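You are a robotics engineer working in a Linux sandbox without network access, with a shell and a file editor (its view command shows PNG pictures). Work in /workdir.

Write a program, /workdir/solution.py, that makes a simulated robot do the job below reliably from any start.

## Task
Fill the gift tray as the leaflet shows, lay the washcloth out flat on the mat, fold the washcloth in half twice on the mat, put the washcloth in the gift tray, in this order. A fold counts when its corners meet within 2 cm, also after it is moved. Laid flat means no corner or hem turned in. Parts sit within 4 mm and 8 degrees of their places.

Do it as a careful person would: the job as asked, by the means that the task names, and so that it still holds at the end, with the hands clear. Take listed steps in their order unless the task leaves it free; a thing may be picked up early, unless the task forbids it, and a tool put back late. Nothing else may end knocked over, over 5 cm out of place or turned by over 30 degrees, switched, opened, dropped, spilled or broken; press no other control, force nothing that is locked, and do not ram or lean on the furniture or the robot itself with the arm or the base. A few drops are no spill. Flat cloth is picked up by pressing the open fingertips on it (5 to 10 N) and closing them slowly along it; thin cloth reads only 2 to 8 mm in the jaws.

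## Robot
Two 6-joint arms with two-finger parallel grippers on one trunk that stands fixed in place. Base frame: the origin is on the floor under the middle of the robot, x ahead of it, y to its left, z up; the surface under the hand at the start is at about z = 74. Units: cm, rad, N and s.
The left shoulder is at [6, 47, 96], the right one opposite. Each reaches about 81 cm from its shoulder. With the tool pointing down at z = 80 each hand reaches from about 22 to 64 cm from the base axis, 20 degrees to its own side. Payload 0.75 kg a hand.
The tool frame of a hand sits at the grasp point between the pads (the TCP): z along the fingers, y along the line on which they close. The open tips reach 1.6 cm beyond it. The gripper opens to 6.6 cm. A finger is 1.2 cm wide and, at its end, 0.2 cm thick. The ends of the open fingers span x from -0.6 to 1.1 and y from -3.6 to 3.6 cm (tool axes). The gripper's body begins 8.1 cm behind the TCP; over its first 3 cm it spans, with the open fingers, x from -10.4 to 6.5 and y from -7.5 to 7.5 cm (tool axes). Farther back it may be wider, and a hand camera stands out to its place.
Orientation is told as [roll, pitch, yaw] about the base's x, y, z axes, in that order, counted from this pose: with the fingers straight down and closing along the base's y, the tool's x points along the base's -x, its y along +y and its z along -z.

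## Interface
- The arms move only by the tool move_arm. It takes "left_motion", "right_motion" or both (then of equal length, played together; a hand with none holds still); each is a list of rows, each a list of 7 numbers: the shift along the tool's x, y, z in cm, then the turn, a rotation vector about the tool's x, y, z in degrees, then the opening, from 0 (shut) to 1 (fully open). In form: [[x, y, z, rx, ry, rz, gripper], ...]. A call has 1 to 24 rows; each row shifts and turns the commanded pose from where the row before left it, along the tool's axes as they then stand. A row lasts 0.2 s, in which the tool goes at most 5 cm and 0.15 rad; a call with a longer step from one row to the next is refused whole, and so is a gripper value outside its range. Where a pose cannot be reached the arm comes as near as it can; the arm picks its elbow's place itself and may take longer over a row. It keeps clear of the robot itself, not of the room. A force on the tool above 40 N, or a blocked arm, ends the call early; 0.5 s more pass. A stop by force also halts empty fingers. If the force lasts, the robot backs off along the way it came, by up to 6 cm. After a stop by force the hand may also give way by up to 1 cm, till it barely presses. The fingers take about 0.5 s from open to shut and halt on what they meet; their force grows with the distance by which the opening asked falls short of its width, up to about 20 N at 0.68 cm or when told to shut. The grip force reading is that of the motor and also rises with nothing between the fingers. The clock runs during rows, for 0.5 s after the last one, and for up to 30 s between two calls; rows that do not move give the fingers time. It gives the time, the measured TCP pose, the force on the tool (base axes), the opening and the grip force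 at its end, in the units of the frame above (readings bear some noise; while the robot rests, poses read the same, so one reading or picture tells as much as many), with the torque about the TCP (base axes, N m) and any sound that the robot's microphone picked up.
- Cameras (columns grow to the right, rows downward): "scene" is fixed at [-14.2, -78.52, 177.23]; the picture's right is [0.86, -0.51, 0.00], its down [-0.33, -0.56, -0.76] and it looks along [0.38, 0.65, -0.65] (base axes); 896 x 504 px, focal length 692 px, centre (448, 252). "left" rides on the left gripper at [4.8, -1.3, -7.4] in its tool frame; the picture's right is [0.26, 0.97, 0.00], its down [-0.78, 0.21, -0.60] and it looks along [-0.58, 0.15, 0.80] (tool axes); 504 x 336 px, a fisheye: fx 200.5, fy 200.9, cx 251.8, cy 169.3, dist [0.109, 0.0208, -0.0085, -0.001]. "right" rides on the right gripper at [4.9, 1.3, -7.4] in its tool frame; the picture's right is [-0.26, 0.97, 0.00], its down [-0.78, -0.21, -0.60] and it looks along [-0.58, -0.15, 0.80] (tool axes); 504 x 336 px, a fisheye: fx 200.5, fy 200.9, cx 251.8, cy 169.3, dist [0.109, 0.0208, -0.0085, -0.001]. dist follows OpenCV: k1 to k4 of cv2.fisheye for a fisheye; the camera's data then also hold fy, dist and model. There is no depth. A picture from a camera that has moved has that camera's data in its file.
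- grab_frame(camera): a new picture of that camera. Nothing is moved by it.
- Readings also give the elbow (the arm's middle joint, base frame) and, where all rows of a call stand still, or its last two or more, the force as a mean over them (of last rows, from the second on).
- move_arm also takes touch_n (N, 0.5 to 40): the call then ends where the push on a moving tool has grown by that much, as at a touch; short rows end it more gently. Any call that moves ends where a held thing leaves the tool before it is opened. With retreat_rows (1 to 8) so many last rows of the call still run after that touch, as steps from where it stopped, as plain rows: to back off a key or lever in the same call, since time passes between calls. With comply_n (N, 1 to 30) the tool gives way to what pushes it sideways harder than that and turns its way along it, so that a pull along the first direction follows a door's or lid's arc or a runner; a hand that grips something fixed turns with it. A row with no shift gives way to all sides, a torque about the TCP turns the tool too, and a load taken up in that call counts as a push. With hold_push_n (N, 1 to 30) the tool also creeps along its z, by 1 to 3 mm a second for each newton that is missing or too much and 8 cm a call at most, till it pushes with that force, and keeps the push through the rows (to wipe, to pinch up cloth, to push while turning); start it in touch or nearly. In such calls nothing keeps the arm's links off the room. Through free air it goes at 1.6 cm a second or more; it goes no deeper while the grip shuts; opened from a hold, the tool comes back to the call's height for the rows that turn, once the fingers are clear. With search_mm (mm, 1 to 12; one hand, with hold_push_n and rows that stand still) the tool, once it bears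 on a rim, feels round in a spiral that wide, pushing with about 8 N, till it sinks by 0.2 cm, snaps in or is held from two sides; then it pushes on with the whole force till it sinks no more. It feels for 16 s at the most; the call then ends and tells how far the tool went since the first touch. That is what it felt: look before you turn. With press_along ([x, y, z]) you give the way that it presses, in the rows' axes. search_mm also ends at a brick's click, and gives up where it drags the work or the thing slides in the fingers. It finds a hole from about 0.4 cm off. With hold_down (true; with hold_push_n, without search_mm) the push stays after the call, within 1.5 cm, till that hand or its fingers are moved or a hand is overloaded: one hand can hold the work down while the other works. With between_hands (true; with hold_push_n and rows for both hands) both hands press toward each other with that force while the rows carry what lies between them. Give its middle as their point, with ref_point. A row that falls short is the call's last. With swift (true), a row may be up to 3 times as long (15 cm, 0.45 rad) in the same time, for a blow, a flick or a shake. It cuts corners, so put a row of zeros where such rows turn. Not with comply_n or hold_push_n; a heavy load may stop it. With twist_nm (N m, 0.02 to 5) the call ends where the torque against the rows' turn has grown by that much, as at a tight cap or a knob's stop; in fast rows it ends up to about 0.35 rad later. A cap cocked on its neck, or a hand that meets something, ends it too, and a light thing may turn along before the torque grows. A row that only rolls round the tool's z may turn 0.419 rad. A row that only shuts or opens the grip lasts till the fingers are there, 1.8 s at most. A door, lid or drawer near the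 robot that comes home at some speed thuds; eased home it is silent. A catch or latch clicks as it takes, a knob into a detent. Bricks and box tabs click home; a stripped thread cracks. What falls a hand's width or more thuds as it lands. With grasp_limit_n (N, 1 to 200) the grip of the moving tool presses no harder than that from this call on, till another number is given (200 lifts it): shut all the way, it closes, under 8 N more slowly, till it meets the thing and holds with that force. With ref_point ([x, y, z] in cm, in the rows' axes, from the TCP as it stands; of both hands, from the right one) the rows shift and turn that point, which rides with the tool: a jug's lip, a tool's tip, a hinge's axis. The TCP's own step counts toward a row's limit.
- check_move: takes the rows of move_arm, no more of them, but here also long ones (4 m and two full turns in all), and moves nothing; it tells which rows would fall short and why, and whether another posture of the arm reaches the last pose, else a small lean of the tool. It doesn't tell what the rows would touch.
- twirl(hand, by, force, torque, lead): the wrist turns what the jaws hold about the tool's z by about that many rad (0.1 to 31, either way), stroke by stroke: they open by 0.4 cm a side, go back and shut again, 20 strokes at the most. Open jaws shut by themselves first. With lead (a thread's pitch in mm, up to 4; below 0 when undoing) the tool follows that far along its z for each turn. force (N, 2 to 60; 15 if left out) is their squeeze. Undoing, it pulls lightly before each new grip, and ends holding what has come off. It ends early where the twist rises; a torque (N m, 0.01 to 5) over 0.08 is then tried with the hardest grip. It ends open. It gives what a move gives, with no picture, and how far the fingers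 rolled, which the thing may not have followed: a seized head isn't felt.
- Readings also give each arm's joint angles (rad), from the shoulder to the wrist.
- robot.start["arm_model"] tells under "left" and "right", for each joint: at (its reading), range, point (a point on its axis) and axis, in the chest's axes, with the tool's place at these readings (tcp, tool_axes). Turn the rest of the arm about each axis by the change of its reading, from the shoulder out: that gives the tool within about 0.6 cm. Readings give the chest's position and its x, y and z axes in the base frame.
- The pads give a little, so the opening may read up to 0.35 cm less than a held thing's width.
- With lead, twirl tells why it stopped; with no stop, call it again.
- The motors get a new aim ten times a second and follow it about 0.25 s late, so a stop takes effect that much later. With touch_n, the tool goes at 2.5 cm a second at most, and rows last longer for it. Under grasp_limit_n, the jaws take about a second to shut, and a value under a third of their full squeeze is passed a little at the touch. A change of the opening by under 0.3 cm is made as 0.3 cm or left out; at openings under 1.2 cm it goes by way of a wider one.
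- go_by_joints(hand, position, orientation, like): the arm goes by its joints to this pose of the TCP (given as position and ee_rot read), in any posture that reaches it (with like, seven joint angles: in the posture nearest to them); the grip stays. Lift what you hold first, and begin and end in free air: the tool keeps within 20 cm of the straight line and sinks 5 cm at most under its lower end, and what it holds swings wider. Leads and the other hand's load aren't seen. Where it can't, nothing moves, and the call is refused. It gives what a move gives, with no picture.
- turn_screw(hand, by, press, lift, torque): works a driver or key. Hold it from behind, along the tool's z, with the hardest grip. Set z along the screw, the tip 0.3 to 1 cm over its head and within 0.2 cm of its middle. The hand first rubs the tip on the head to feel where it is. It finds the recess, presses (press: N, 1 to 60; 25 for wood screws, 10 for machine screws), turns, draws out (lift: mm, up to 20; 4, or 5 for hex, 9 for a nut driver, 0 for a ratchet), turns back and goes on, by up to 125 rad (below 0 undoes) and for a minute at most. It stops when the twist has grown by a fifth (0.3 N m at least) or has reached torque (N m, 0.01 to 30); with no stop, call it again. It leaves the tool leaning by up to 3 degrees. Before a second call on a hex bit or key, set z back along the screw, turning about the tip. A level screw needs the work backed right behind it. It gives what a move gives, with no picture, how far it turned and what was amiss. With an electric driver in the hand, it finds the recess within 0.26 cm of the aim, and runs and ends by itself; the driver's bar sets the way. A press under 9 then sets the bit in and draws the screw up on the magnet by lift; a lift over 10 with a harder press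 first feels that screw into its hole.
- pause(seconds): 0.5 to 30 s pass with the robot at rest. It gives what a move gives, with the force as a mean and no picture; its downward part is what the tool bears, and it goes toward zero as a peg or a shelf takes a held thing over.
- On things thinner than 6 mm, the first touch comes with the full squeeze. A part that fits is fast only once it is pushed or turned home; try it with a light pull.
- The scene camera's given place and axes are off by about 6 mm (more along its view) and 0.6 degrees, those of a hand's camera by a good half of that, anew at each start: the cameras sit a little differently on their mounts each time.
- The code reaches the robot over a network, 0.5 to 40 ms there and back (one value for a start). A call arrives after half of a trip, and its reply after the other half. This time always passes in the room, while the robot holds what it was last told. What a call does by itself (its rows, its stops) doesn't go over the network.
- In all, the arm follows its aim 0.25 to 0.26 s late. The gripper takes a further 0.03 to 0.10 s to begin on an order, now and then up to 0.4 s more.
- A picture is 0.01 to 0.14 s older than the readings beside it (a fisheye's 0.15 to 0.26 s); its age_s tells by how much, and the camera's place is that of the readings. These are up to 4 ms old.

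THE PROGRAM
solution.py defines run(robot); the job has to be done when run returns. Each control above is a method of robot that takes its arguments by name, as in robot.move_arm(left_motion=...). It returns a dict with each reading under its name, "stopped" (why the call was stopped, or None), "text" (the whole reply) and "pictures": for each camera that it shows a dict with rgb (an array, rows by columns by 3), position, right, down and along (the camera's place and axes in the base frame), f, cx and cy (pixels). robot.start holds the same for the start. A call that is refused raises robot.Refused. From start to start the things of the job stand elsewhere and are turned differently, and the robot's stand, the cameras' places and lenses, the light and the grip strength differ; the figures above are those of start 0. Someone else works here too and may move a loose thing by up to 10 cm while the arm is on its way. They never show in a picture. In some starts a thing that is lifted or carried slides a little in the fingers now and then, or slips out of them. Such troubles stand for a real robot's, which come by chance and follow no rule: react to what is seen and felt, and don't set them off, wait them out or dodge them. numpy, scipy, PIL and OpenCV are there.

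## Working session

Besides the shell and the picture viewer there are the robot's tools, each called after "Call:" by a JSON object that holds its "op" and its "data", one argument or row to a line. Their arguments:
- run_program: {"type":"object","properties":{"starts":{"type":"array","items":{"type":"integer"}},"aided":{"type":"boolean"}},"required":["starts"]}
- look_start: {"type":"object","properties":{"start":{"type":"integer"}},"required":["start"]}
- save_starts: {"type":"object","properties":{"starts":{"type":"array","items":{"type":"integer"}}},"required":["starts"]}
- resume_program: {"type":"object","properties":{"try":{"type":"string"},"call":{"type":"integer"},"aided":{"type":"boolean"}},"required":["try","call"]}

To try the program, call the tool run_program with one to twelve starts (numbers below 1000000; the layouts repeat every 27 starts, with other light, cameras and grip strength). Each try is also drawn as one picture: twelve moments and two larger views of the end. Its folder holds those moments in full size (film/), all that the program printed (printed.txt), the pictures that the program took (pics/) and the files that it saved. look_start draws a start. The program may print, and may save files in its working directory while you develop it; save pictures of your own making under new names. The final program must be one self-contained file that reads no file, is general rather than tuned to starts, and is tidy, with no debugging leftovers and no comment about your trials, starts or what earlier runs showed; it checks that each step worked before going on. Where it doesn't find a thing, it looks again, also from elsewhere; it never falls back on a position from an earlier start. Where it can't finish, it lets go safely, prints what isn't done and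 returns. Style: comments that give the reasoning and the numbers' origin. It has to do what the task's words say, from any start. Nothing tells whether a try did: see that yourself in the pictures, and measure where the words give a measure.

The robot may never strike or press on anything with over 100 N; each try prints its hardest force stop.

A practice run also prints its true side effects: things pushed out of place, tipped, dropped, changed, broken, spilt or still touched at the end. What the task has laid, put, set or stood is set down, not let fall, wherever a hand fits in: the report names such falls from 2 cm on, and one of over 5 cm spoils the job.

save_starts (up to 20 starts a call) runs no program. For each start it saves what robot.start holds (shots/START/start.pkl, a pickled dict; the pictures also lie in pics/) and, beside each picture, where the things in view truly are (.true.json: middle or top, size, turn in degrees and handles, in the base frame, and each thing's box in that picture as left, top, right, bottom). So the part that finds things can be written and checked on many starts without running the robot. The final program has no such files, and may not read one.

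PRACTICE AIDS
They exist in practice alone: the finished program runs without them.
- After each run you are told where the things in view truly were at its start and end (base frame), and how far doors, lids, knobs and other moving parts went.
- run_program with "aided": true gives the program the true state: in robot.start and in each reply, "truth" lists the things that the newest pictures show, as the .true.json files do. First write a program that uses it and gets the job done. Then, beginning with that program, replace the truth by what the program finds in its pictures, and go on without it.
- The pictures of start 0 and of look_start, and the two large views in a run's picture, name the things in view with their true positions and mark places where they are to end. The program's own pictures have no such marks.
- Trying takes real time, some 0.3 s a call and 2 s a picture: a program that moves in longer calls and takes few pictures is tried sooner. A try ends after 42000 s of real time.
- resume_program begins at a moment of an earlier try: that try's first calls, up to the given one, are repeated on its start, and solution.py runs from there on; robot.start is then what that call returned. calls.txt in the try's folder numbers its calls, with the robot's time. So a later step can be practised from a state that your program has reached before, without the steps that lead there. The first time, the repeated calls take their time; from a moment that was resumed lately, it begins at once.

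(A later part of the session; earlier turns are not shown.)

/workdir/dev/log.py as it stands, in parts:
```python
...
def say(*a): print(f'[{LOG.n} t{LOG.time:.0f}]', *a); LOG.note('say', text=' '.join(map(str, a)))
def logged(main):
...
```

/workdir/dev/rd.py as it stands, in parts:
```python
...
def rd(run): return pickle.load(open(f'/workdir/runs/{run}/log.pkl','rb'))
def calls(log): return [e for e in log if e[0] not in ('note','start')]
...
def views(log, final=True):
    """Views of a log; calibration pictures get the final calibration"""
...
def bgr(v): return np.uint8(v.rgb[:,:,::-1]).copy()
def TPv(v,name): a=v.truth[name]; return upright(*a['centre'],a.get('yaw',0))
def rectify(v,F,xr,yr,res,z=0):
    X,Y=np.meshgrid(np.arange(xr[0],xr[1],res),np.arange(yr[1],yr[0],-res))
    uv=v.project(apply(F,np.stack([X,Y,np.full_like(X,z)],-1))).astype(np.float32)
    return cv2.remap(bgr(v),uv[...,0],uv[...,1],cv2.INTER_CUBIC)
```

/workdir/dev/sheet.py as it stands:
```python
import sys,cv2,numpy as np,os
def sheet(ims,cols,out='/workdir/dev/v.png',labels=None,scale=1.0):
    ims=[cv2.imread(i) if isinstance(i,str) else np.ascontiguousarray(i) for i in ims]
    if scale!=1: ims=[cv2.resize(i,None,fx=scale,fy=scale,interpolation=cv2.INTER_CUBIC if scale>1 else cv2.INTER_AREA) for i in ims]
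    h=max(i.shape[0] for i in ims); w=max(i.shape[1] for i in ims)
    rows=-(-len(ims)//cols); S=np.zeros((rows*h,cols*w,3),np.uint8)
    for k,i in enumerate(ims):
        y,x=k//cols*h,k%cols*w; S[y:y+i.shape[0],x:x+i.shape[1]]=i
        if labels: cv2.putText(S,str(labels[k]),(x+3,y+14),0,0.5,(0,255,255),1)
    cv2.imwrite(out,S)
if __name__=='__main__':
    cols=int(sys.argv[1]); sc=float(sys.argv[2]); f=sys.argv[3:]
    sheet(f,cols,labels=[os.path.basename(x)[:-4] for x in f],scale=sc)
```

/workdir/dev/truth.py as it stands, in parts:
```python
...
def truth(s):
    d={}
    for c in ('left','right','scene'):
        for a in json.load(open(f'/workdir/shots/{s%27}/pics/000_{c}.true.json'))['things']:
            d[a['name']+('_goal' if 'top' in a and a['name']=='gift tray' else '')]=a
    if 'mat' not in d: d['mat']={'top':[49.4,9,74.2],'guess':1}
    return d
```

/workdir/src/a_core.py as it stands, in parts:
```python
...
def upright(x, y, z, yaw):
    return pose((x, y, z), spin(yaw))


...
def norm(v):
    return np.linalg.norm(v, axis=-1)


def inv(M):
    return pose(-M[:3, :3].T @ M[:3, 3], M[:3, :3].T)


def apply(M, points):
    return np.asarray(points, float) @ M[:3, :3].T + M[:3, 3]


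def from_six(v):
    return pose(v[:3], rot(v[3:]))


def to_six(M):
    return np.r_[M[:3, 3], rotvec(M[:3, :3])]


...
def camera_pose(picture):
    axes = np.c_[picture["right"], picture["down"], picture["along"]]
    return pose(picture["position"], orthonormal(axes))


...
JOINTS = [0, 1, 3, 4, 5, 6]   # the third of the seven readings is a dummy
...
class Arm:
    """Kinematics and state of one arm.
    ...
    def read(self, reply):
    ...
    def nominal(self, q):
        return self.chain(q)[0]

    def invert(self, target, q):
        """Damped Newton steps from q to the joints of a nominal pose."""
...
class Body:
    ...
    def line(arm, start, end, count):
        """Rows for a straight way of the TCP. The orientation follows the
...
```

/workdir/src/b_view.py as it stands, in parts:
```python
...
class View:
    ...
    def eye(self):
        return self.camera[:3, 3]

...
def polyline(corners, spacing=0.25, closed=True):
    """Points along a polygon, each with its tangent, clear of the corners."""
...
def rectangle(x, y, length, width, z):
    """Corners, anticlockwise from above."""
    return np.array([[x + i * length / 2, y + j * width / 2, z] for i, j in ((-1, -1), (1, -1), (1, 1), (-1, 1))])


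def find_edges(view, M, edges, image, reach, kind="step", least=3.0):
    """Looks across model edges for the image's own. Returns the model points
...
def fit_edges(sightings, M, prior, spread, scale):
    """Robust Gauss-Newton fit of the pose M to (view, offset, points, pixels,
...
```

```bash
cd /workdir; cat > /tmp/a.py <<'EOF'
exec(open('/workdir/dev/rd.py').read())
np.set_printoptions(precision=1)
log=rd('005_start3'); C=calls(log); st=log[0][2]
print([k for k in calls(rd('005_start0'))[42][2]])
for h in ('right',):
    a=Arm(h,st); cmd=None
    for i,(n,k,r) in enumerate(C):
        if n=='grab_frame': continue
        q0=a.q.copy(); a.read(r)
        if n=='go_by_joints' and k['hand']==h: cmd=a.nominal(q0); aim=q0
        if cmd is None: continue
        aim0=aim
        for row in k.get(h+'_motion',[]): cmd=cmd@from_six(np.r_[row[:3],np.radians(row[3:6])])
        aim=a.invert(cmd,a.q)
        print(i+1,n[:4],'daim',np.clip((aim-aim0)*1e3,-99,99),'dq',np.clip((a.q-q0)*1e3,-99,99),'lag',(a.q-aim)*1e3,'r',round(norm(cmd[:2,3]-a.shoulder[:2])))
EOF
python /tmp/a.py
```

```text
['stopped', 'text', 'time', 'left_position', 'left_ee_rot', 'left_contact_force', 'left_ft_torque', 'left_gripper_width', 'left_gripper_force', 'left_joint angles', 'left_elbow', 'left hand out of reach, approached as far as the arm can', 'right_position', 'right_ee_rot', 'right_contact_force', 'right_ft_torque', 'right_gripper_width', 'right_gripper_force', 'right_joint angles', 'right_elbow', "left joints allow a turn about the tool's z of", "right joints allow a turn about the tool's z of", 'chest position', 'chest axes', 'truth', 'pictures']
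2 go_b daim [-0.  -0.   0.1  0.  -0.   0. ] dq [-0.3  6.5  1.8  1.1  1.6 -0.4] lag [-0.3  6.5  1.7  1.1  1.6 -0.4] r 43
3 move daim [-99.  -99.   99.  -12.8 -99.  -99. ] dq [-99.  -99.   99.  -12.3 -99.  -99. ] lag [-1.1 21.9 -0.2  1.6  5.8  0.6] r 34
4 paus daim [ 0.  0.  0. -0. -0.  0.] dq [ 0.1 -2.7  3.7 -0.2 -3.2 -0.1] lag [-1.  19.2  3.5  1.4  2.6  0.5] r 34
7 move daim [ 99.  99.  99. -99. -99.  99.] dq [ 99.  99.  99. -99. -99.  99.] lag [-1.1 -0.1  5.8  4.1  1.  -4.4] r 34
8 paus daim [-0. -0.  0.  0.  0. -0.] dq [ 0.4  1.   0.2 -2.1 -0.3 -0.2] lag [-0.8  0.9  6.   2.   0.7 -4.6] r 34
11 move daim [-99.   99.  -78.9  99.  -99.  -99. ] dq [-99.   99.  -71.6  99.  -99.  -99. ] lag [ 2.7  0.6 13.3  6.4 -1.5 -9. ] r 48
12 paus daim [ 0. -0. -0. -0.  0.  0.] dq [ 0.9 -0.1  1.5  0.  -3.1  2.7] lag [ 3.6  0.5 14.7  6.4 -4.6 -6.3] r 48
15 move daim [-99. -99. -99. -99.  99. -99.] dq [-99. -99. -99. -99.  99. -99.] lag [ 1.7 16.6 23.3  4.5 -5.   5.1] r 39
16 paus daim [ 0.  0. -0.  0.  0.  0.] dq [-0.8 -0.1 -1.2 -0.   1.4 -0.7] lag [ 0.9 16.4 22.1  4.5 -3.6  4.4] r 39
19 move daim [-99. -99.  99.  99. -99.  99.] dq [-99. -99.  99.  99. -99.  99.] lag [  0.3  12.5   0.3  -4.9   9.6 -10.2] r 29
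20 paus daim [ 0.  0. -0. -0. -0.  0.] dq [ 0.7 -3.   1.6 -0.8 -2.2  8.7] lag [ 1.   9.5  1.9 -5.7  7.4 -1.5] r 29
23 move daim [ 99.  -99.   39.7 -99.  -99.   99. ] dq [ 99. -99.  40. -99. -99.  99.] lag [-15.2  11.6   2.2  12.    6.6 -21. ] r 29
24 paus daim [-0. -0. -0.  0. -0. -0.] dq [ 0.4  0.7 -0.8 -1.   1.7 -1.1] lag [-14.8  12.3   1.4  11.1   8.3 -22.1] r 29
27 move daim [-99.  99. -99.  99.  99. -99.] dq [-99.  99. -99.  99.  99. -99.] lag [ 6.5 -2.7 28.6 -4.4 -9.2  7.4] r 38
28 paus daim [ 0.  0. -0. -0.  0.  0.] dq [-2.3  3.3 -7.6  3.   7.4 -1.7] lag [ 4.1  0.6 21.1 -1.4 -1.8  5.7] r 38
31 move daim [-99.   99.   99.  -22.7 -99.   99. ] dq [-99.   99.   99.  -19.6 -99.   99. ] lag [  2.9   3.7   4.1   1.7   3.1 -14.3] r 37
32 paus daim [ 0.  0. -0. -0.  0.  0.] dq [-0.2  0.7  0.8 -1.9 -2.5  6.6] lag [ 2.7  4.4  4.9 -0.2  0.6 -7.7] r 37
35 move daim [ 99.  -99.   99.   54.8 -99.  -99. ] dq [ 99.  -99.   99.   49.4 -99.  -99. ] lag [-0.4 22.9 -4.3 -5.5  6.  16.3] r 32
36 paus daim [-0.  0. -0. -0.  0.  0.] dq [ 0.3  0.4 -0.7 -0.6  1.6 -1. ] lag [-0.1 23.3 -5.1 -6.1  7.7 15.3] r 32
39 move daim [ 76.5  99.  -99.  -56.7  99.  -99. ] dq [ 67.7  99.  -99.  -47.5  99.  -99. ] lag [-8.8  0.8 23.4  3.  -7.8  2.9] r 40
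40 paus daim [ 0.  0. -0.  0.  0.  0.] dq [ 0.6  1.2 -2.  -0.   0.9 -0.4] lag [-8.3  1.9 21.4  3.  -7.   2.6] r 40
43 move daim [ 64.6 -47.9  99.   25.7 -99.   99. ] dq [ 64.4 -27.9  99.   22.  -99.   99. ] lag [-8.4 21.9  1.6 -0.6  2.1 -8.9] r 34
44 paus daim [ 0.  0.  0. -0. -0.  0.] dq [ 0.1 -0.9  1.7  0.1 -2.8 -0.3] lag [-8.3 21.1  3.3 -0.5 -0.7 -9.2] r 34
47 move daim [-59.9  99.  -99.  -24.4  99.    8.4] dq [-47.4  99.  -99.  -20.7  99.    7.7] lag [ 4.1  8.1 14.   3.2  1.9 -9.9] r 43
48 paus daim [-0.  0. -0.  0.  0. -0.] dq [-0.9  0.4 -1.1 -0.1  0.7 -0.8] lag [  3.2   8.5  12.9   3.1   2.6 -10.7] r 43
51 move daim [-99.  -60.   43.5  24.   21.4 -24.4] dq [-99.  -38.7  28.3  17.2  23.8  -7.2] lag [ 7.5 29.8 -2.4 -3.7  5.   6.5] r 42
52 paus daim [ 0.  0.  0. -0. -0.  0.] dq [ 0.1 -0.3  0.4  0.  -0.2  0.1] lag [ 7.6 29.5 -2.  -3.7  4.8  6.5] r 42
55 move daim [ -0.6 -99.   99.  -23.5 -99.   -9.7] dq [ -9.9 -99.   99.  -16.9 -99.  -22.1] lag [-1.7 17.9  2.1  3.   5.1 -5.9] r 33
56 paus daim [-0. -0.  0.  0. -0. -0.] dq [-0.2 -0.2  0.6  0.  -0.5 -0.2] lag [-1.9 17.7  2.8  3.   4.6 -6.1] r 33
59 move daim [-99.   99.  -99.   24.2  99.   99. ] dq [-99.   99.  -99.   20.5  99.   99. ] lag [ 5.1  6.4 13.6 -0.7  0.9 -2.7] r 39
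60 move daim [ 14. -28.  32. -24. -14. -24.] dq [  6.3  -7.6  17.1 -19.9  -8.3 -17.5] lag [-2.6 26.7 -1.3  3.4  6.6  3.7] r 38
61 move daim [-14.  -12.7 -32.   24.    0.4  24. ] dq [ -2.3 -14.2 -17.   14.6   0.2  17.4] lag [ 9.  25.3 13.6 -6.1  6.4 -2.9] r 39
62 move daim [ -2.   40.7  17.3 -15.4   0.2 -15.7] dq [ -4.   20.4   2.7 -11.8  -0.1  -3.4] lag [ 7.1  4.9 -1.  -2.5  6.2  9.4] r 38
63 move daim [ 11.7 -39.3  -0.4   9.4   0.3  -5.7] dq [ -0.7 -17.1   1.3  11.5   2.5 -13.7] lag [-5.3 27.1  0.7 -0.5  8.5  1.4] r 39
64 move daim [  3.   72.9  38.5  -3.2 -91.5  12. ] dq [  2.8  53.8  34.5  -0.4 -95.3   5.3] lag [-5.4  7.9 -3.3  2.3  4.7 -5.4] r 39
65 move daim [  0.1 -22.2   2.4  -4.9  13.6   2.5] dq [ 2.2 -1.8  0.6 -6.3 16.2  6.8] lag [-3.4 28.3 -5.1  0.9  7.3 -1.1] r 38
66 move daim [-12.5  -1.2   1.8   2.8 -11.7  -6.8] dq [ -1.4  -7.2   5.9   0.8 -12.8   0.3] lag [ 7.7 22.3 -1.  -1.   6.1  5.9] r 39
67 move daim [ -0.6  20.4 -18.8   0.6  -1.4  -4.6] dq [ -3.9   6.5 -12.3   3.1   1.8  -7.1] lag [4.4 8.4 5.4 1.5 9.4 3.4] r 39
68 move daim [12.2  3.5  8.5 -2.  -1.1  6.1] dq [ 3.8  2.3  1.4 -4.7 -3.4  1.1] lag [-4.   7.3 -1.8 -1.3  7.1 -1.6] r 39
69 move daim [-13.1   1.2   0.7   1.9   2.1   0.6] dq [-1.1 -0.3  3.3  0.7 -5.  -0.8] lag [ 8.   5.8  0.8 -2.5  0.  -3. ] r 39
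70 move daim [ -5.4   0.2  -0.6   1.5   6.5 -10.1] dq [-9.2  0.7  1.   6.7  6.5 -3.1] lag [ 4.2  6.3  2.4  2.8 -0.   4. ] r 39
71 move daim [12.  -0.5 -4.6 -1.2  0.  -0.6] dq [ 3.7  0.   0.2 -4.1  6.5 -0. ] lag [-4.1  6.8  7.2 -0.1  6.4  4.6] r 39
72 move daim [ 0.2 -0.5 -1.8 -1.2 -9.4 -0.6] dq [ 3.7  0.4 -1.2 -1.7 -7.2 -4.2] lag [-0.6  7.7  7.8 -0.6  8.7  1. ] r 39
73 move daim [-8.4 -0.9 -0.6  0.5  0.7  6.3] dq [ 0.2  0.2 -0.1 -2.3 -0.7  3.4] lag [ 8.   8.8  8.2 -3.5  7.2 -1.8] r 39
74 move daim [ 14.4  16.9  24.4  -3.2 -31.4   6. ] dq [  1.9  11.8  15.    1.9 -31.3   2.4] lag [-4.6  3.7 -1.1  1.7  7.3 -5.5] r 39
75 move daim [ 0.5  3.6 -0.6  1.1  8.7  3.6] dq [ 4.1  3.2  3.5 -2.4 -0.4  4.9] lag [-1.   3.3  3.  -1.9 -1.7 -4.2] r 38
76 move daim [-12.6   0.4  -8.9  -0.    1.7  -9.5] dq [-3.8  2.5 -1.8  1.5  3.7 -1.7] lag [ 7.8  5.4 10.1 -0.3  0.2  3.5] r 39
77 move daim [  0.2 -19.   -2.4   2.   -9.    0.5] dq [-2.9  0.1 -0.8  4.1 -5.7 -3.3] lag [ 4.7 24.5 11.7  1.7  3.6 -0.3] r 39
78 move daim [ 12.5  39.   20.9  -0.1 -25.9   7.6] dq [  7.5  19.2  10.   -1.9 -27.5   7.9] lag [-0.4  4.7  0.8 -0.   2.   0. ] r 38
79 move daim [-12.4 -21.2 -12.8  -0.1   3.3  -7.8] dq [-5.9 -0.4  0.4  0.6  2.9 -8.3] lag [ 6.1 25.4 14.   0.7  1.6 -0.5] r 39
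80 move daim [ 8.1 -0.9 -2.3 -0.7 -1.8  3.5] dq [-1.2  0.2 -3.3  0.2  1.2 -1.1] lag [-3.3 26.5 13.   1.6  4.6 -5.1] r 39
81 move daim [ 2.9 -1.1  1.  -0.9 -2.6  5.1] dq [ 0.7 -0.9 -0.6  0.4 -0.7  2.5] lag [-5.6 26.8 11.4  2.9  6.5 -7.6] r 39
82 move daim [ 5.4 -0.8 15.3  1.6 -3.1  5.7] dq [ 7.6 -5.9  7.4 -1.1 -7.3  6.1] lag [-3.5 21.6  3.5  0.2  2.4 -7.3] r 39
83 move daim [-11.7  20.8 -12.2  -0.3   4.9  -0.4] dq [-3.6 -0.5 -0.4  0.7  7.9  3.1] lag [ 4.6  0.4 15.3  1.2  5.3 -3.8] r 39
84 move daim [ 9.5  4.3 -2.3 -1.  -0.8 -6.8] dq [-0.3  3.6 -2.2 -1.6  0.3  0.5] lag [-5.2 -0.3 15.4  0.5  6.4  3.5] r 39
85 move daim [ 1.8  0.6 -0.1  0.6 -4.  -3.9] dq [ 3.4  5.7 -4.9  0.6 -2.7  0. ] lag [-3.6  4.8 10.5  0.4  7.7  7.5] r 39
```

```bash
cd /workdir; cat > /tmp/a.py <<'EOF'
exec(open('/workdir/dev/rd.py').read())
np.set_printoptions(precision=2)
for run in ('005_start3','005_start0'):
  log=rd(run); C=calls(log); st=log[0][2]
  for h in ('left','right'):
    a=Arm(h,st); A=[];B=[];P=[]
    for i,(n,k,r) in enumerate(C):
        if n!='grab_frame': last=r; continue
        if k['camera']!=h: continue
        a.read(last); A.append(a.q.copy()); B.append(np.array(last[h+'_joint angles'])[JOINTS]); P.append(camera_pose(r['pictures'][h]))
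    for nm,Q in (('pose',A),('joints',B)):
        M=np.array([to_six(inv(a.nominal(q))@p) for q,p in zip(Q,P)]); m=from_six(M.mean(0))
        D=np.array([to_six(inv(a.nominal(q))@p@inv(m)) for q,p in zip(Q,P)])
        dq=np.array([a.invert(p@inv(m),q)-q for q,p in zip(Q,P)])
        print(run,h,nm,'mm',D[:,:3].std(0)*10,'mrad',D[:,3:].std(0)*1e3,'dq',dq.std(0)*1e3)
    print('   pose-joints',(np.array(A)-B).mean(0)*1e3,(np.array(A)-B).std(0)*1e3)
log=rd('005_start3'); C=calls(log)
for i in range(63,85): print(i+1,C[i][2]['right_joint angles'],C[i][2]['right_position'],C[i][2]['right_ee_rot'],C[i][2]['left_joint angles'],C[i][2]['left_position'])
EOF
python /tmp/a.py
```

```text
005_start3 left pose mm [0.2  0.45 0.23] mrad [1.04 1.   0.59] dq [0.82 0.85 0.95 1.35 0.93 1.64]
005_start3 left joints mm [0.25 0.65 0.31] mrad [1.29 1.05 0.85] dq [1.17 1.21 1.21 1.32 1.07 1.27]
   pose-joints [ 0.12  1.3  -0.4  -0.06 -0.62  0.25] [0.64 0.98 0.68 1.24 1.29 1.18]
005_start3 right pose mm [0.24 0.27 0.18] mrad [1.03 0.99 0.65] dq [0.65 0.74 0.77 0.81 1.03 1.05]
005_start3 right joints mm [0.43 0.5  0.22] mrad [1.2  1.22 1.05] dq [1.11 0.71 0.81 0.81 0.99 1.04]
   pose-joints [-0.67 -0.24 -0.27  0.41  0.08 -0.89] [0.93 0.66 0.68 0.84 0.81 1.07]
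005_start0 left pose mm [0.29 0.42 0.26] mrad [0.85 1.19 0.83] dq [1.05 1.25 0.84 1.19 1.09 1.67]
005_start0 left joints mm [0.37 0.45 0.25] mrad [0.85 1.13 0.89] dq [1.15 1.14 1.12 1.07 0.75 1.09]
   pose-joints [-0.19 -0.53  0.37  0.07  0.11 -0.81] [0.93 0.96 0.78 0.92 1.12 1.71]
005_start0 right pose mm [0.3  0.29 0.15] mrad [0.95 1.33 0.65] dq [0.57 1.07 1.52 1.1  1.46 1.25]
005_start0 right joints mm [0.33 0.29 0.26] mrad [1.   1.57 0.84] dq [0.56 0.62 1.05 1.19 0.91 0.66]
   pose-joints [-0.    0.39 -0.36  0.12  0.43 -0.02] [0.71 0.81 0.89 0.86 1.17 1.23]
64 [0.209, 0.271, 0.0, 1.908, 0.115, 0.963, 1.368] [43.18, -37.17, 86.26] [0.014, 0.093, -1.224] [0.389, -0.51, 0.0, 2.71, 0.021, 0.459, -0.284] [28.17, 37.7, 89.71]
65 [0.211, 0.269, 0.0, 1.909, 0.11, 0.979, 1.374] [42.85, -37.24, 86.31] [-0.002, 0.091, -1.225] [0.389, -0.51, 0.0, 2.71, 0.021, 0.459, -0.284] [28.16, 37.7, 89.7]
66 [0.211, 0.262, 0.0, 1.915, 0.11, 0.967, 1.375] [42.97, -37.27, 86.44] [0.012, 0.089, -1.227] [0.389, -0.51, 0.0, 2.71, 0.021, 0.459, -0.284] [28.16, 37.7, 89.7]
67 [0.206, 0.267, 0.0, 1.904, 0.113, 0.969, 1.368] [43.35, -37.29, 86.5] [0.017, 0.091, -1.225] [0.389, -0.51, 0.0, 2.712, 0.021, 0.459, -0.284] [28.16, 37.7, 89.7]
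68 [0.209, 0.271, 0.0, 1.904, 0.108, 0.965, 1.368] [43.32, -37.23, 86.37] [0.016, 0.087, -1.22] [0.389, -0.51, 0.0, 2.712, 0.021, 0.459, -0.284] [28.15, 37.7, 89.7]
69 [0.208, 0.272, 0.0, 1.906, 0.11, 0.963, 1.368] [43.31, -37.27, 86.3] [0.018, 0.087, -1.221] [0.389, -0.511, 0.0, 2.712, 0.021, 0.459, -0.284] [28.15, 37.7, 89.69]
70 [0.199, 0.272, 0.0, 1.908, 0.117, 0.967, 1.365] [43.21, -37.53, 86.26] [0.011, 0.094, -1.231] [0.389, -0.511, 0.0, 2.712, 0.021, 0.459, -0.284] [28.16, 37.73, 89.71]
71 [0.202, 0.272, 0.0, 1.908, 0.113, 0.974, 1.363] [43.05, -37.48, 86.25] [0.004, 0.092, -1.225] [0.389, -0.511, 0.0, 2.712, 0.021, 0.459, -0.284] [28.15, 37.73, 89.71]
72 [0.208, 0.272, 0.0, 1.908, 0.112, 0.965, 1.36] [43.2, -37.34, 86.26] [0.012, 0.089, -1.216] [0.389, -0.511, 0.0, 2.712, 0.021, 0.459, -0.284] [28.15, 37.73, 89.71]
73 [0.208, 0.272, 0.0, 1.908, 0.108, 0.965, 1.363] [43.22, -37.37, 86.25] [0.012, 0.087, -1.218] [0.389, -0.511, 0.0, 2.712, 0.021, 0.459, -0.284] [28.15, 37.73, 89.71]
74 [0.209, 0.284, 0.0, 1.922, 0.108, 0.935, 1.367] [43.15, -37.32, 85.43] [0.016, 0.086, -1.222] [0.389, -0.511, 0.0, 2.712, 0.021, 0.459, -0.284] [28.14, 37.73, 89.7]
75 [0.213, 0.288, 0.0, 1.925, 0.108, 0.935, 1.37] [42.96, -37.24, 85.22] [0.009, 0.085, -1.222] [0.389, -0.511, 0.0, 2.712, 0.021, 0.459, -0.284] [28.14, 37.73, 89.7]
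76 [0.209, 0.29, 0.0, 1.925, 0.108, 0.937, 1.37] [42.96, -37.36, 85.17] [0.005, 0.087, -1.225] [0.389, -0.511, 0.0, 2.712, 0.021, 0.459, -0.284] [28.14, 37.73, 89.7]
77 [0.206, 0.29, 0.0, 1.923, 0.113, 0.932, 1.365] [43.12, -37.38, 85.19] [0.012, 0.089, -1.227] [0.389, -0.511, 0.0, 2.712, 0.021, 0.459, -0.284] [28.14, 37.73, 89.7]
78 [0.215, 0.309, 0.0, 1.934, 0.11, 0.904, 1.374] [43.01, -37.18, 84.21] [0.009, 0.086, -1.229] [0.389, -0.511, 0.0, 2.712, 0.021, 0.459, -0.284] [28.14, 37.74, 89.7]
79 [0.208, 0.309, 0.0, 1.932, 0.112, 0.908, 1.365] [43.0, -37.4, 84.22] [0.007, 0.087, -1.227] [0.389, -0.511, 0.0, 2.712, 0.021, 0.459, -0.284] [28.13, 37.74, 89.7]
80 [0.208, 0.309, 0.0, 1.93, 0.112, 0.908, 1.365] [43.11, -37.42, 84.29] [0.009, 0.087, -1.227] [0.389, -0.511, 0.0, 2.712, 0.021, 0.459, -0.284] [28.13, 37.74, 89.7]
81 [0.208, 0.309, 0.0, 1.929, 0.112, 0.909, 1.367] [43.15, -37.38, 84.34] [0.011, 0.087, -1.229] [0.389, -0.511, 0.0, 2.712, 0.021, 0.459, -0.284] [28.13, 37.74, 89.7]
82 [0.215, 0.302, 0.0, 1.937, 0.112, 0.901, 1.374] [43.01, -37.14, 84.39] [0.016, 0.085, -1.227] [0.389, -0.511, 0.0, 2.712, 0.019, 0.459, -0.284] [28.13, 37.74, 89.7]
83 [0.213, 0.302, 0.0, 1.936, 0.112, 0.909, 1.377] [42.91, -37.28, 84.42] [0.009, 0.087, -1.234] [0.389, -0.511, 0.0, 2.714, 0.019, 0.459, -0.284] [28.13, 37.74, 89.7]
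84 [0.211, 0.305, 0.0, 1.934, 0.11, 0.909, 1.377] [42.95, -37.31, 84.33] [0.007, 0.086, -1.234] [0.389, -0.511, 0.0, 2.714, 0.019, 0.459, -0.284] [28.13, 37.74, 89.7]
85 [0.215, 0.311, 0.0, 1.929, 0.11, 0.908, 1.377] [43.09, -37.14, 84.23] [0.009, 0.086, -1.231] [0.389, -0.511, 0.0, 2.714, 0.019, 0.459, -0.284] [28.13, 37.74, 89.69]
```

```bash
cd /workdir; cat > /tmp/a.py <<'EOF'
exec(open('/workdir/dev/rd.py').read())
V=views(rd('005_start3'))
sheet([bgr(v) for v in V[:12]],4,scale=0.8,out='/workdir/dev/v1.png')
sheet([bgr(v) for v in V[12:]],4,scale=0.9,labels=list(range(12,28)))
EOF
python /tmp/a.py
```

```text
(no output)
```

View /workdir/dev/v.png

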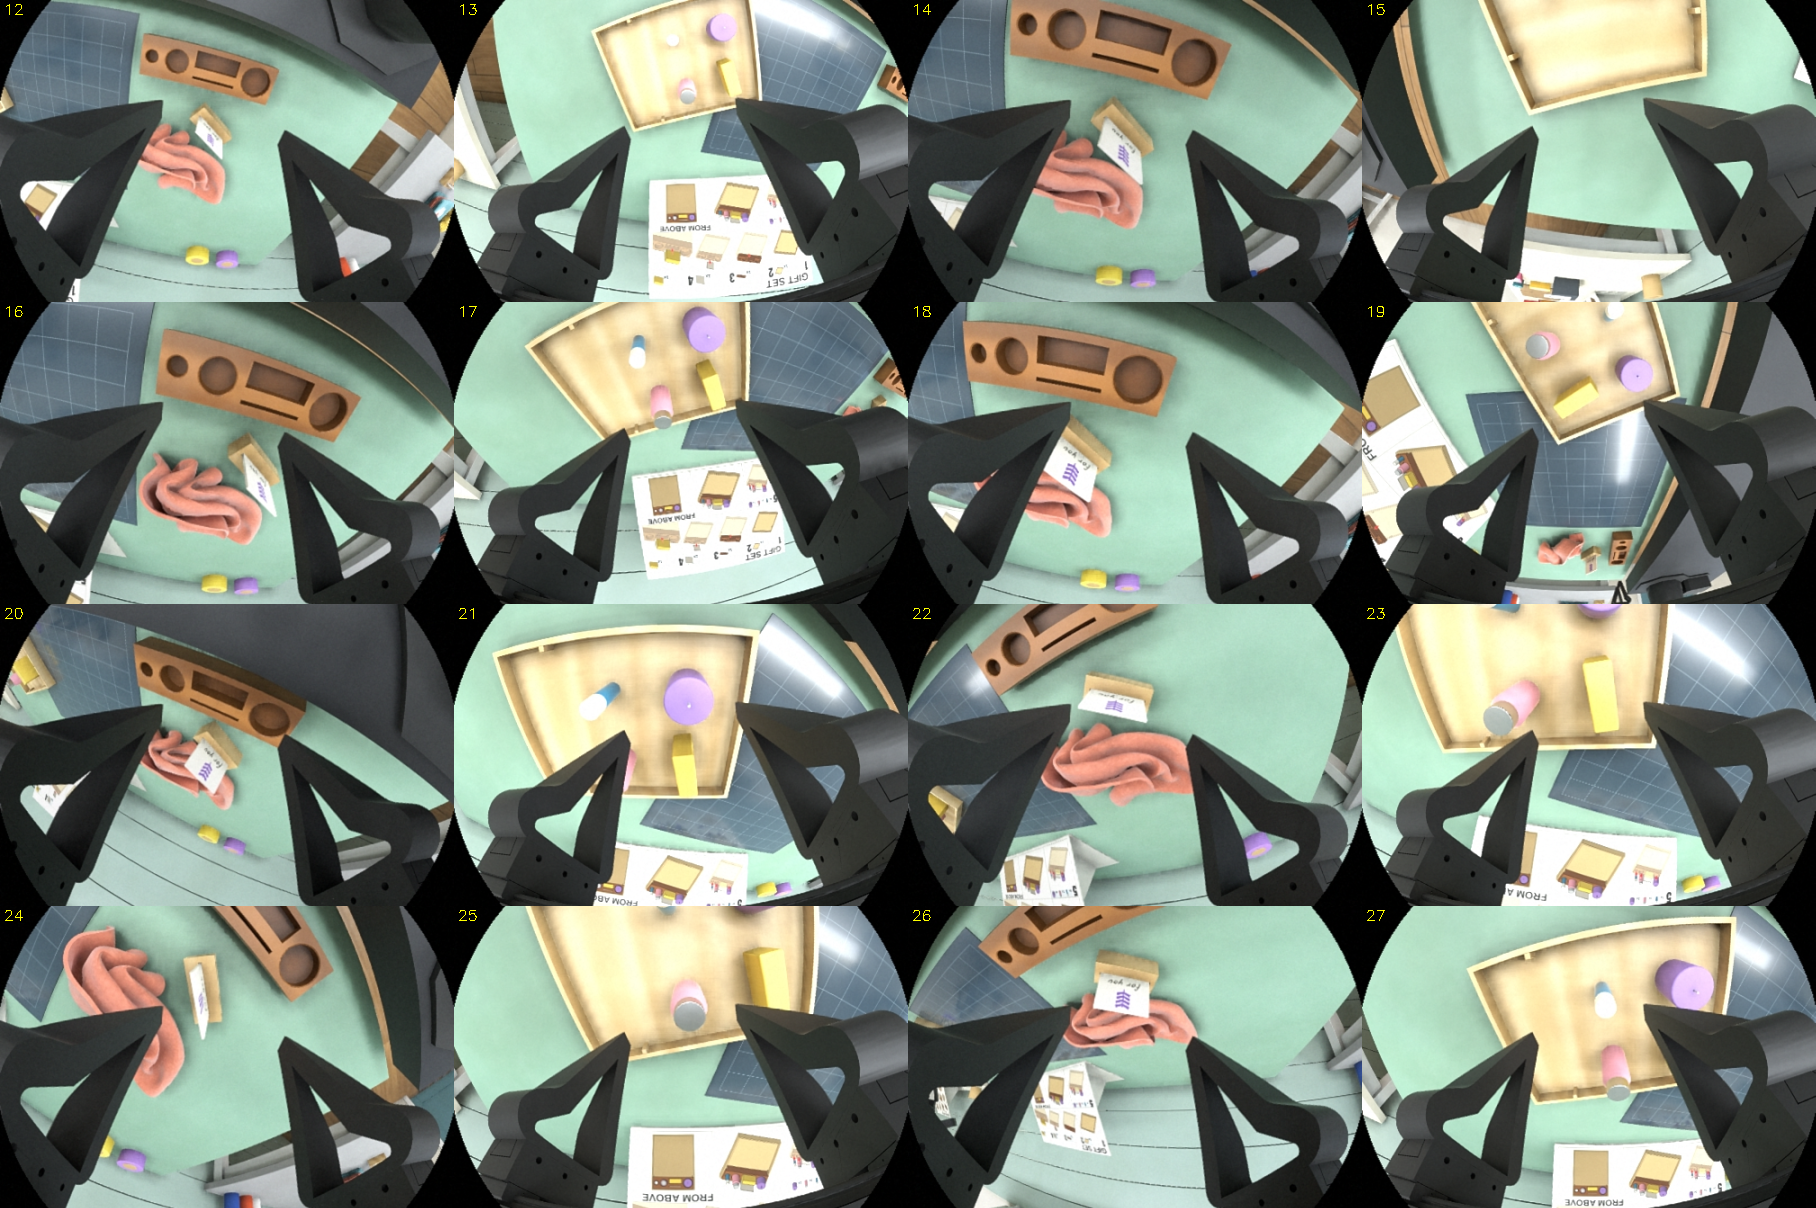

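View /workdir/dev/v1.png

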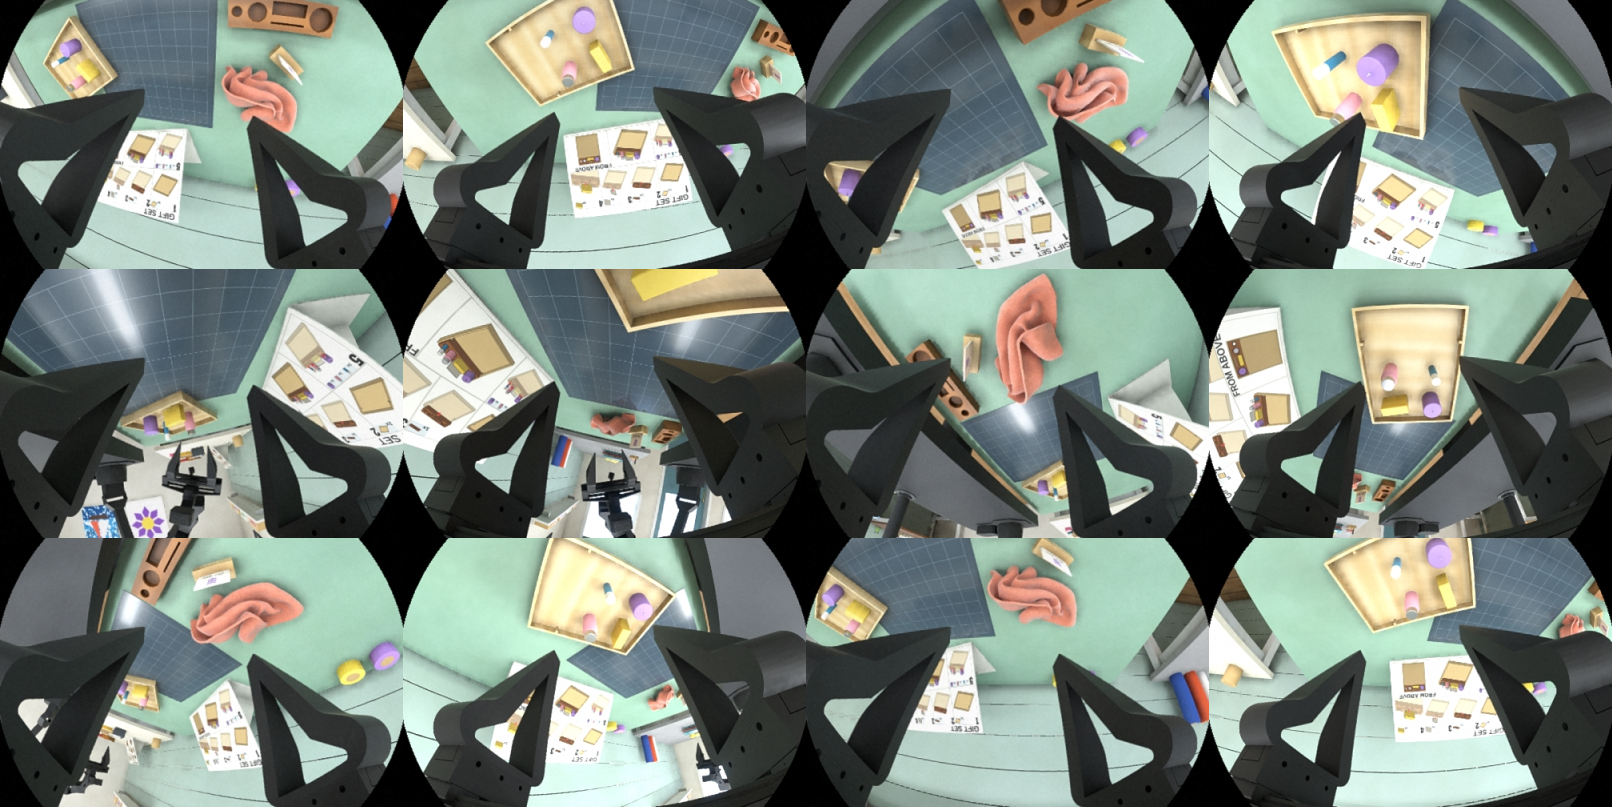

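```bash
cd /workdir; cat > /tmp/a.py <<'EOF'
exec(open('/workdir/dev/rd.py').read())
ims=[]
for run,idx in (('005_start3',(14,16,18)),('005_start0',(14,16))):
  log=rd(run); V=views(log); cal=[k for n,k,r in log if n=='note' and k['tag']=='cal'][0]
  G=cal['mat']@inv(upright(*V[0].truth['mat']['top'],0))
  for i in idx:
    v=V[i]; M=G@TPv(v,'wooden insert'); M0=M.copy()
    E=polyline(rectangle(0,0,19.8,5.8,1.5),0.1)
    for reach in (5,3,2,1.5):
        f=find_edges(v,M,E,v.smooth,reach,'step',8); M,miss,inf=fit_edges([(v,np.eye(4),*f)],M,M0,[1,1,1,0.001,0.001,0.1],reach/3)
    print(run,i,to_six(inv(M0)@M),np.std(miss),len(miss),apply(inv(M),v.eye))
    im=rectify(v,M,(-11,11),(-3.5,3.5),0.025,1.5)
    for x in range(-10,11): cv2.line(im,(int((x+11)*40),0),(int((x+11)*40),8),(0,0,255),1)
    ims.append(im)
sheet(ims,2)
EOF
python /tmp/a.py
```

```text
005_start3 14 [ 0.   -0.07  0.09 -0.   -0.   -0.  ] 0.10816690309590704 417 [-0.88 -0.82 18.56]
005_start3 16 [ 0.02 -0.07  0.07 -0.    0.   -0.  ] 0.48408910391832555 459 [ 4.88 -3.46 17.78]
005_start3 18 [ 0.   -0.06  0.08 -0.   -0.   -0.  ] 0.2958312496246053 480 [-5.76 -3.74 17.7 ]
005_start0 14 [-0.12  0.    0.06 -0.   -0.    0.01] 0.19303128686106732 441 [-0.76 -1.12 18.75]
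005_start0 16 [-0.12 -0.03  0.05 -0.    0.    0.01] 0.17623135616565094 413 [ 4.55 -4.05 17.57]
```

View /workdir/dev/v.png

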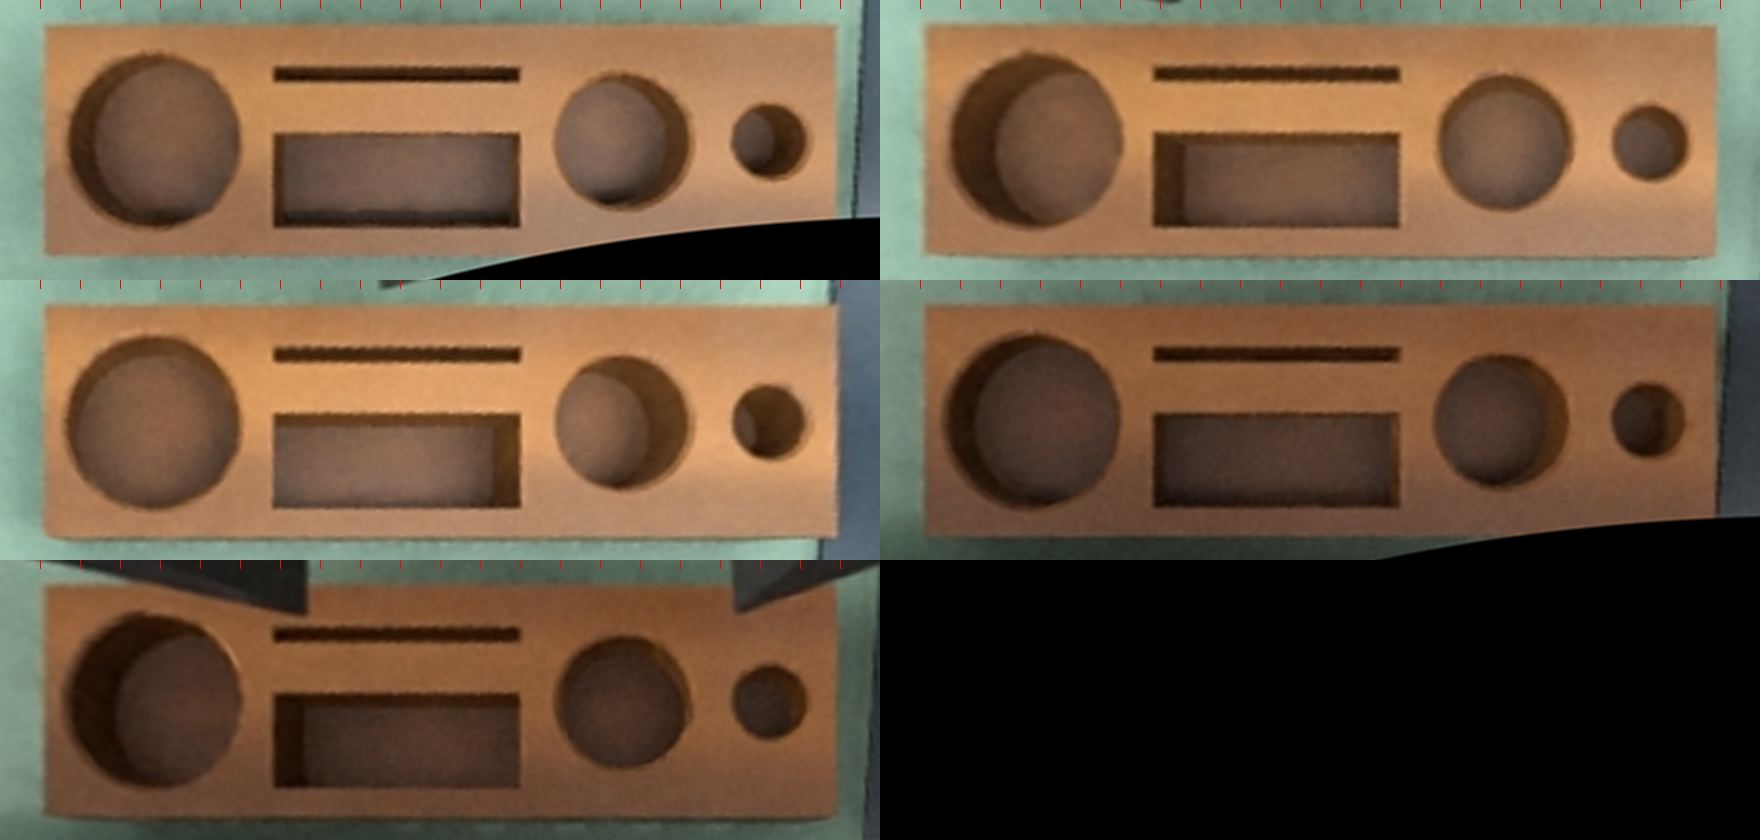

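```bash
cd /workdir
cat > /tmp/a.py <<'EOF'
exec(open('/workdir/dev/rd.py').read())
ims=[]
for run,idx in (('005_start3',(13,15,21)),('005_start0',(13,15,17))):
  log=rd(run); V=views(log); cal=[k for n,k,r in log if n=='note' and k['tag']=='cal'][0]
  G=cal['mat']@inv(upright(*V[0].truth['mat']['top'],0))
  for i in idx:
    v=V[i]; M=G@TPv(v,'gift tray'); M0=M.copy()
    E=polyline(rectangle(0,0,21.2,27.6,1.2),0.1)
    for reach in (3,2,1.5):
        f=find_edges(v,M,E,v.smooth,reach,'step',8); M,miss,inf=fit_edges([(v,np.eye(4),*f)],M,M0,[1,1,1,0.001,0.001,0.1],reach/3)
    print(run,i,to_six(inv(M0)@M),np.std(miss),len(miss),apply(inv(M),v.eye),M[2,3])
    im=rectify(v,M,(-12,12),(2,15),0.03,1.2)
    ims.append(im)
sheet(ims,2)
print(V[0].truth)
EOF
python /tmp/a.py
```

```text
005_start3 13 [-0.14 -0.05  0.07 -0.    0.    0.01] 0.14973218797156668 716 [ 4.96 -0.5  35.01] 75.37164162003843
005_start3 15 [-0.22  0.07 -0.05 -0.    0.    0.01] 0.06812070081164226 423 [ 0.61  6.7  20.54] 75.25417235979072
005_start3 21 [-0.1  -0.1   0.01 -0.    0.    0.01] 0.36701309781153224 748 [ 9.44 -6.61 18.7 ] 75.30560445908738
005_start0 13 [-0.08 -0.03 -0.02 -0.    0.   -0.  ] 0.14404437479434395 705 [ 4.4   0.03 34.91] 75.27569985934491
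005_start0 15 [-0.05 -0.04 -0.01 -0.    0.   -0.01] 0.0826836707325828 379 [ 0.22  6.74 19.92] 75.28687479119799
005_start0 17 [-0.12 -0.02 -0.04 -0.    0.   -0.01] 0.23168579495167102 613 [11.47 -7.81 24.54] 75.25557689549545
{'gift tray': {'name': 'gift tray', 'centre': [37.8, -21.3, 75.3], 'size': [21.2, 27.6, 2.4], 'yaw': -111.0, 'tilt': 0, 'foot_top_z': [74.0, 76.6]}, 'wooden insert': {'name': 'wooden insert', 'centre': [23.1, 39.9, 75.5], 'size': [19.8, 5.8, 3.0], 'yaw': -87.0, 'tilt': 0, 'foot_top_z': [74.0, 77.0]}, 'lavender candle': {'name': 'lavender candle', 'centre': [29.2, -22.8, 77.1], 'size': [4.2, 4.2, 5.0], 'yaw': -111.0, 'tilt': 0, 'foot_top_z': [74.6, 79.6]}, 'bath salts bottle': {'name': 'bath salts bottle', 'centre': [39.9, -17.3, 78.2], 'size': [3.2, 3.2, 7.2], 'yaw': -111.0, 'tilt': 0, 'foot_top_z': [74.6, 81.9]}, 'lip balm': {'name': 'lip balm', 'centre': [36.6, -25.7, 77.8], 'size': [1.7, 1.7, 6.4], 'yaw': -111.0, 'tilt': 0, 'foot_top_z': [74.6, 81.0]}, 'honey soap': {'name': 'honey soap', 'centre': [32.2, -14.8, 77.1], 'size': [6.0, 2.2, 4.8], 'yaw': -103.0, 'tilt': 0, 'foot_top_z': [74.6, 79.5]}, 'gift card': {'name': 'gift card', 'centre': [31.5, 41.1, 78.3], 'size': [6.0, 0.3, 7.0], 'yaw': -108.0, 'tilt': 0, 'foot_top_z': [74.8, 81.8]}, 'washcloth': {'name': 'washcloth', 'centre': [54.1, 40.4, 76.0], 'corners': [[49.6, 26.5, 74.5], [61.4, 36.1, 75.3], [60.5, 52.9, 75.4], [50.1, 48.1, 76.1]], 'top_z': 80.1, 'own_corners': [[51.6, 42.2, 74.3], [49.6, 26.5, 74.5], [63.5, 39.9, 74.3], [60.8, 49.1, 74.3]], 'lies_open': 0.35}, 'mat': {'name': 'mat', 'top': [39.4, 9.0, 74.2], 'size': [38.0, 38.0], 'yaw': -90.0}, 'gift tray_goal': {'name': 'gift tray', 'top': [34.7, -20.1, 74.6], 'size': [19.6, 19.4], 'yaw': -111.0}, 'card rest': {'name': 'card rest',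 'centre': [31.5, 41.1, 75.3], 'size': [7.4, 3.2, 2.6], 'yaw': -108.0, 'tilt': 0, 'foot_top_z': [74.0, 76.6]}, 'leaflet': {'name': 'leaflet', 'centre': [69.9, 15.7, 87.3], 'size': [42.0, 19.3, 26.5], 'yaw': -83.0, 'tilt': 0, 'foot_top_z': [74.0, 100.5]}}
```

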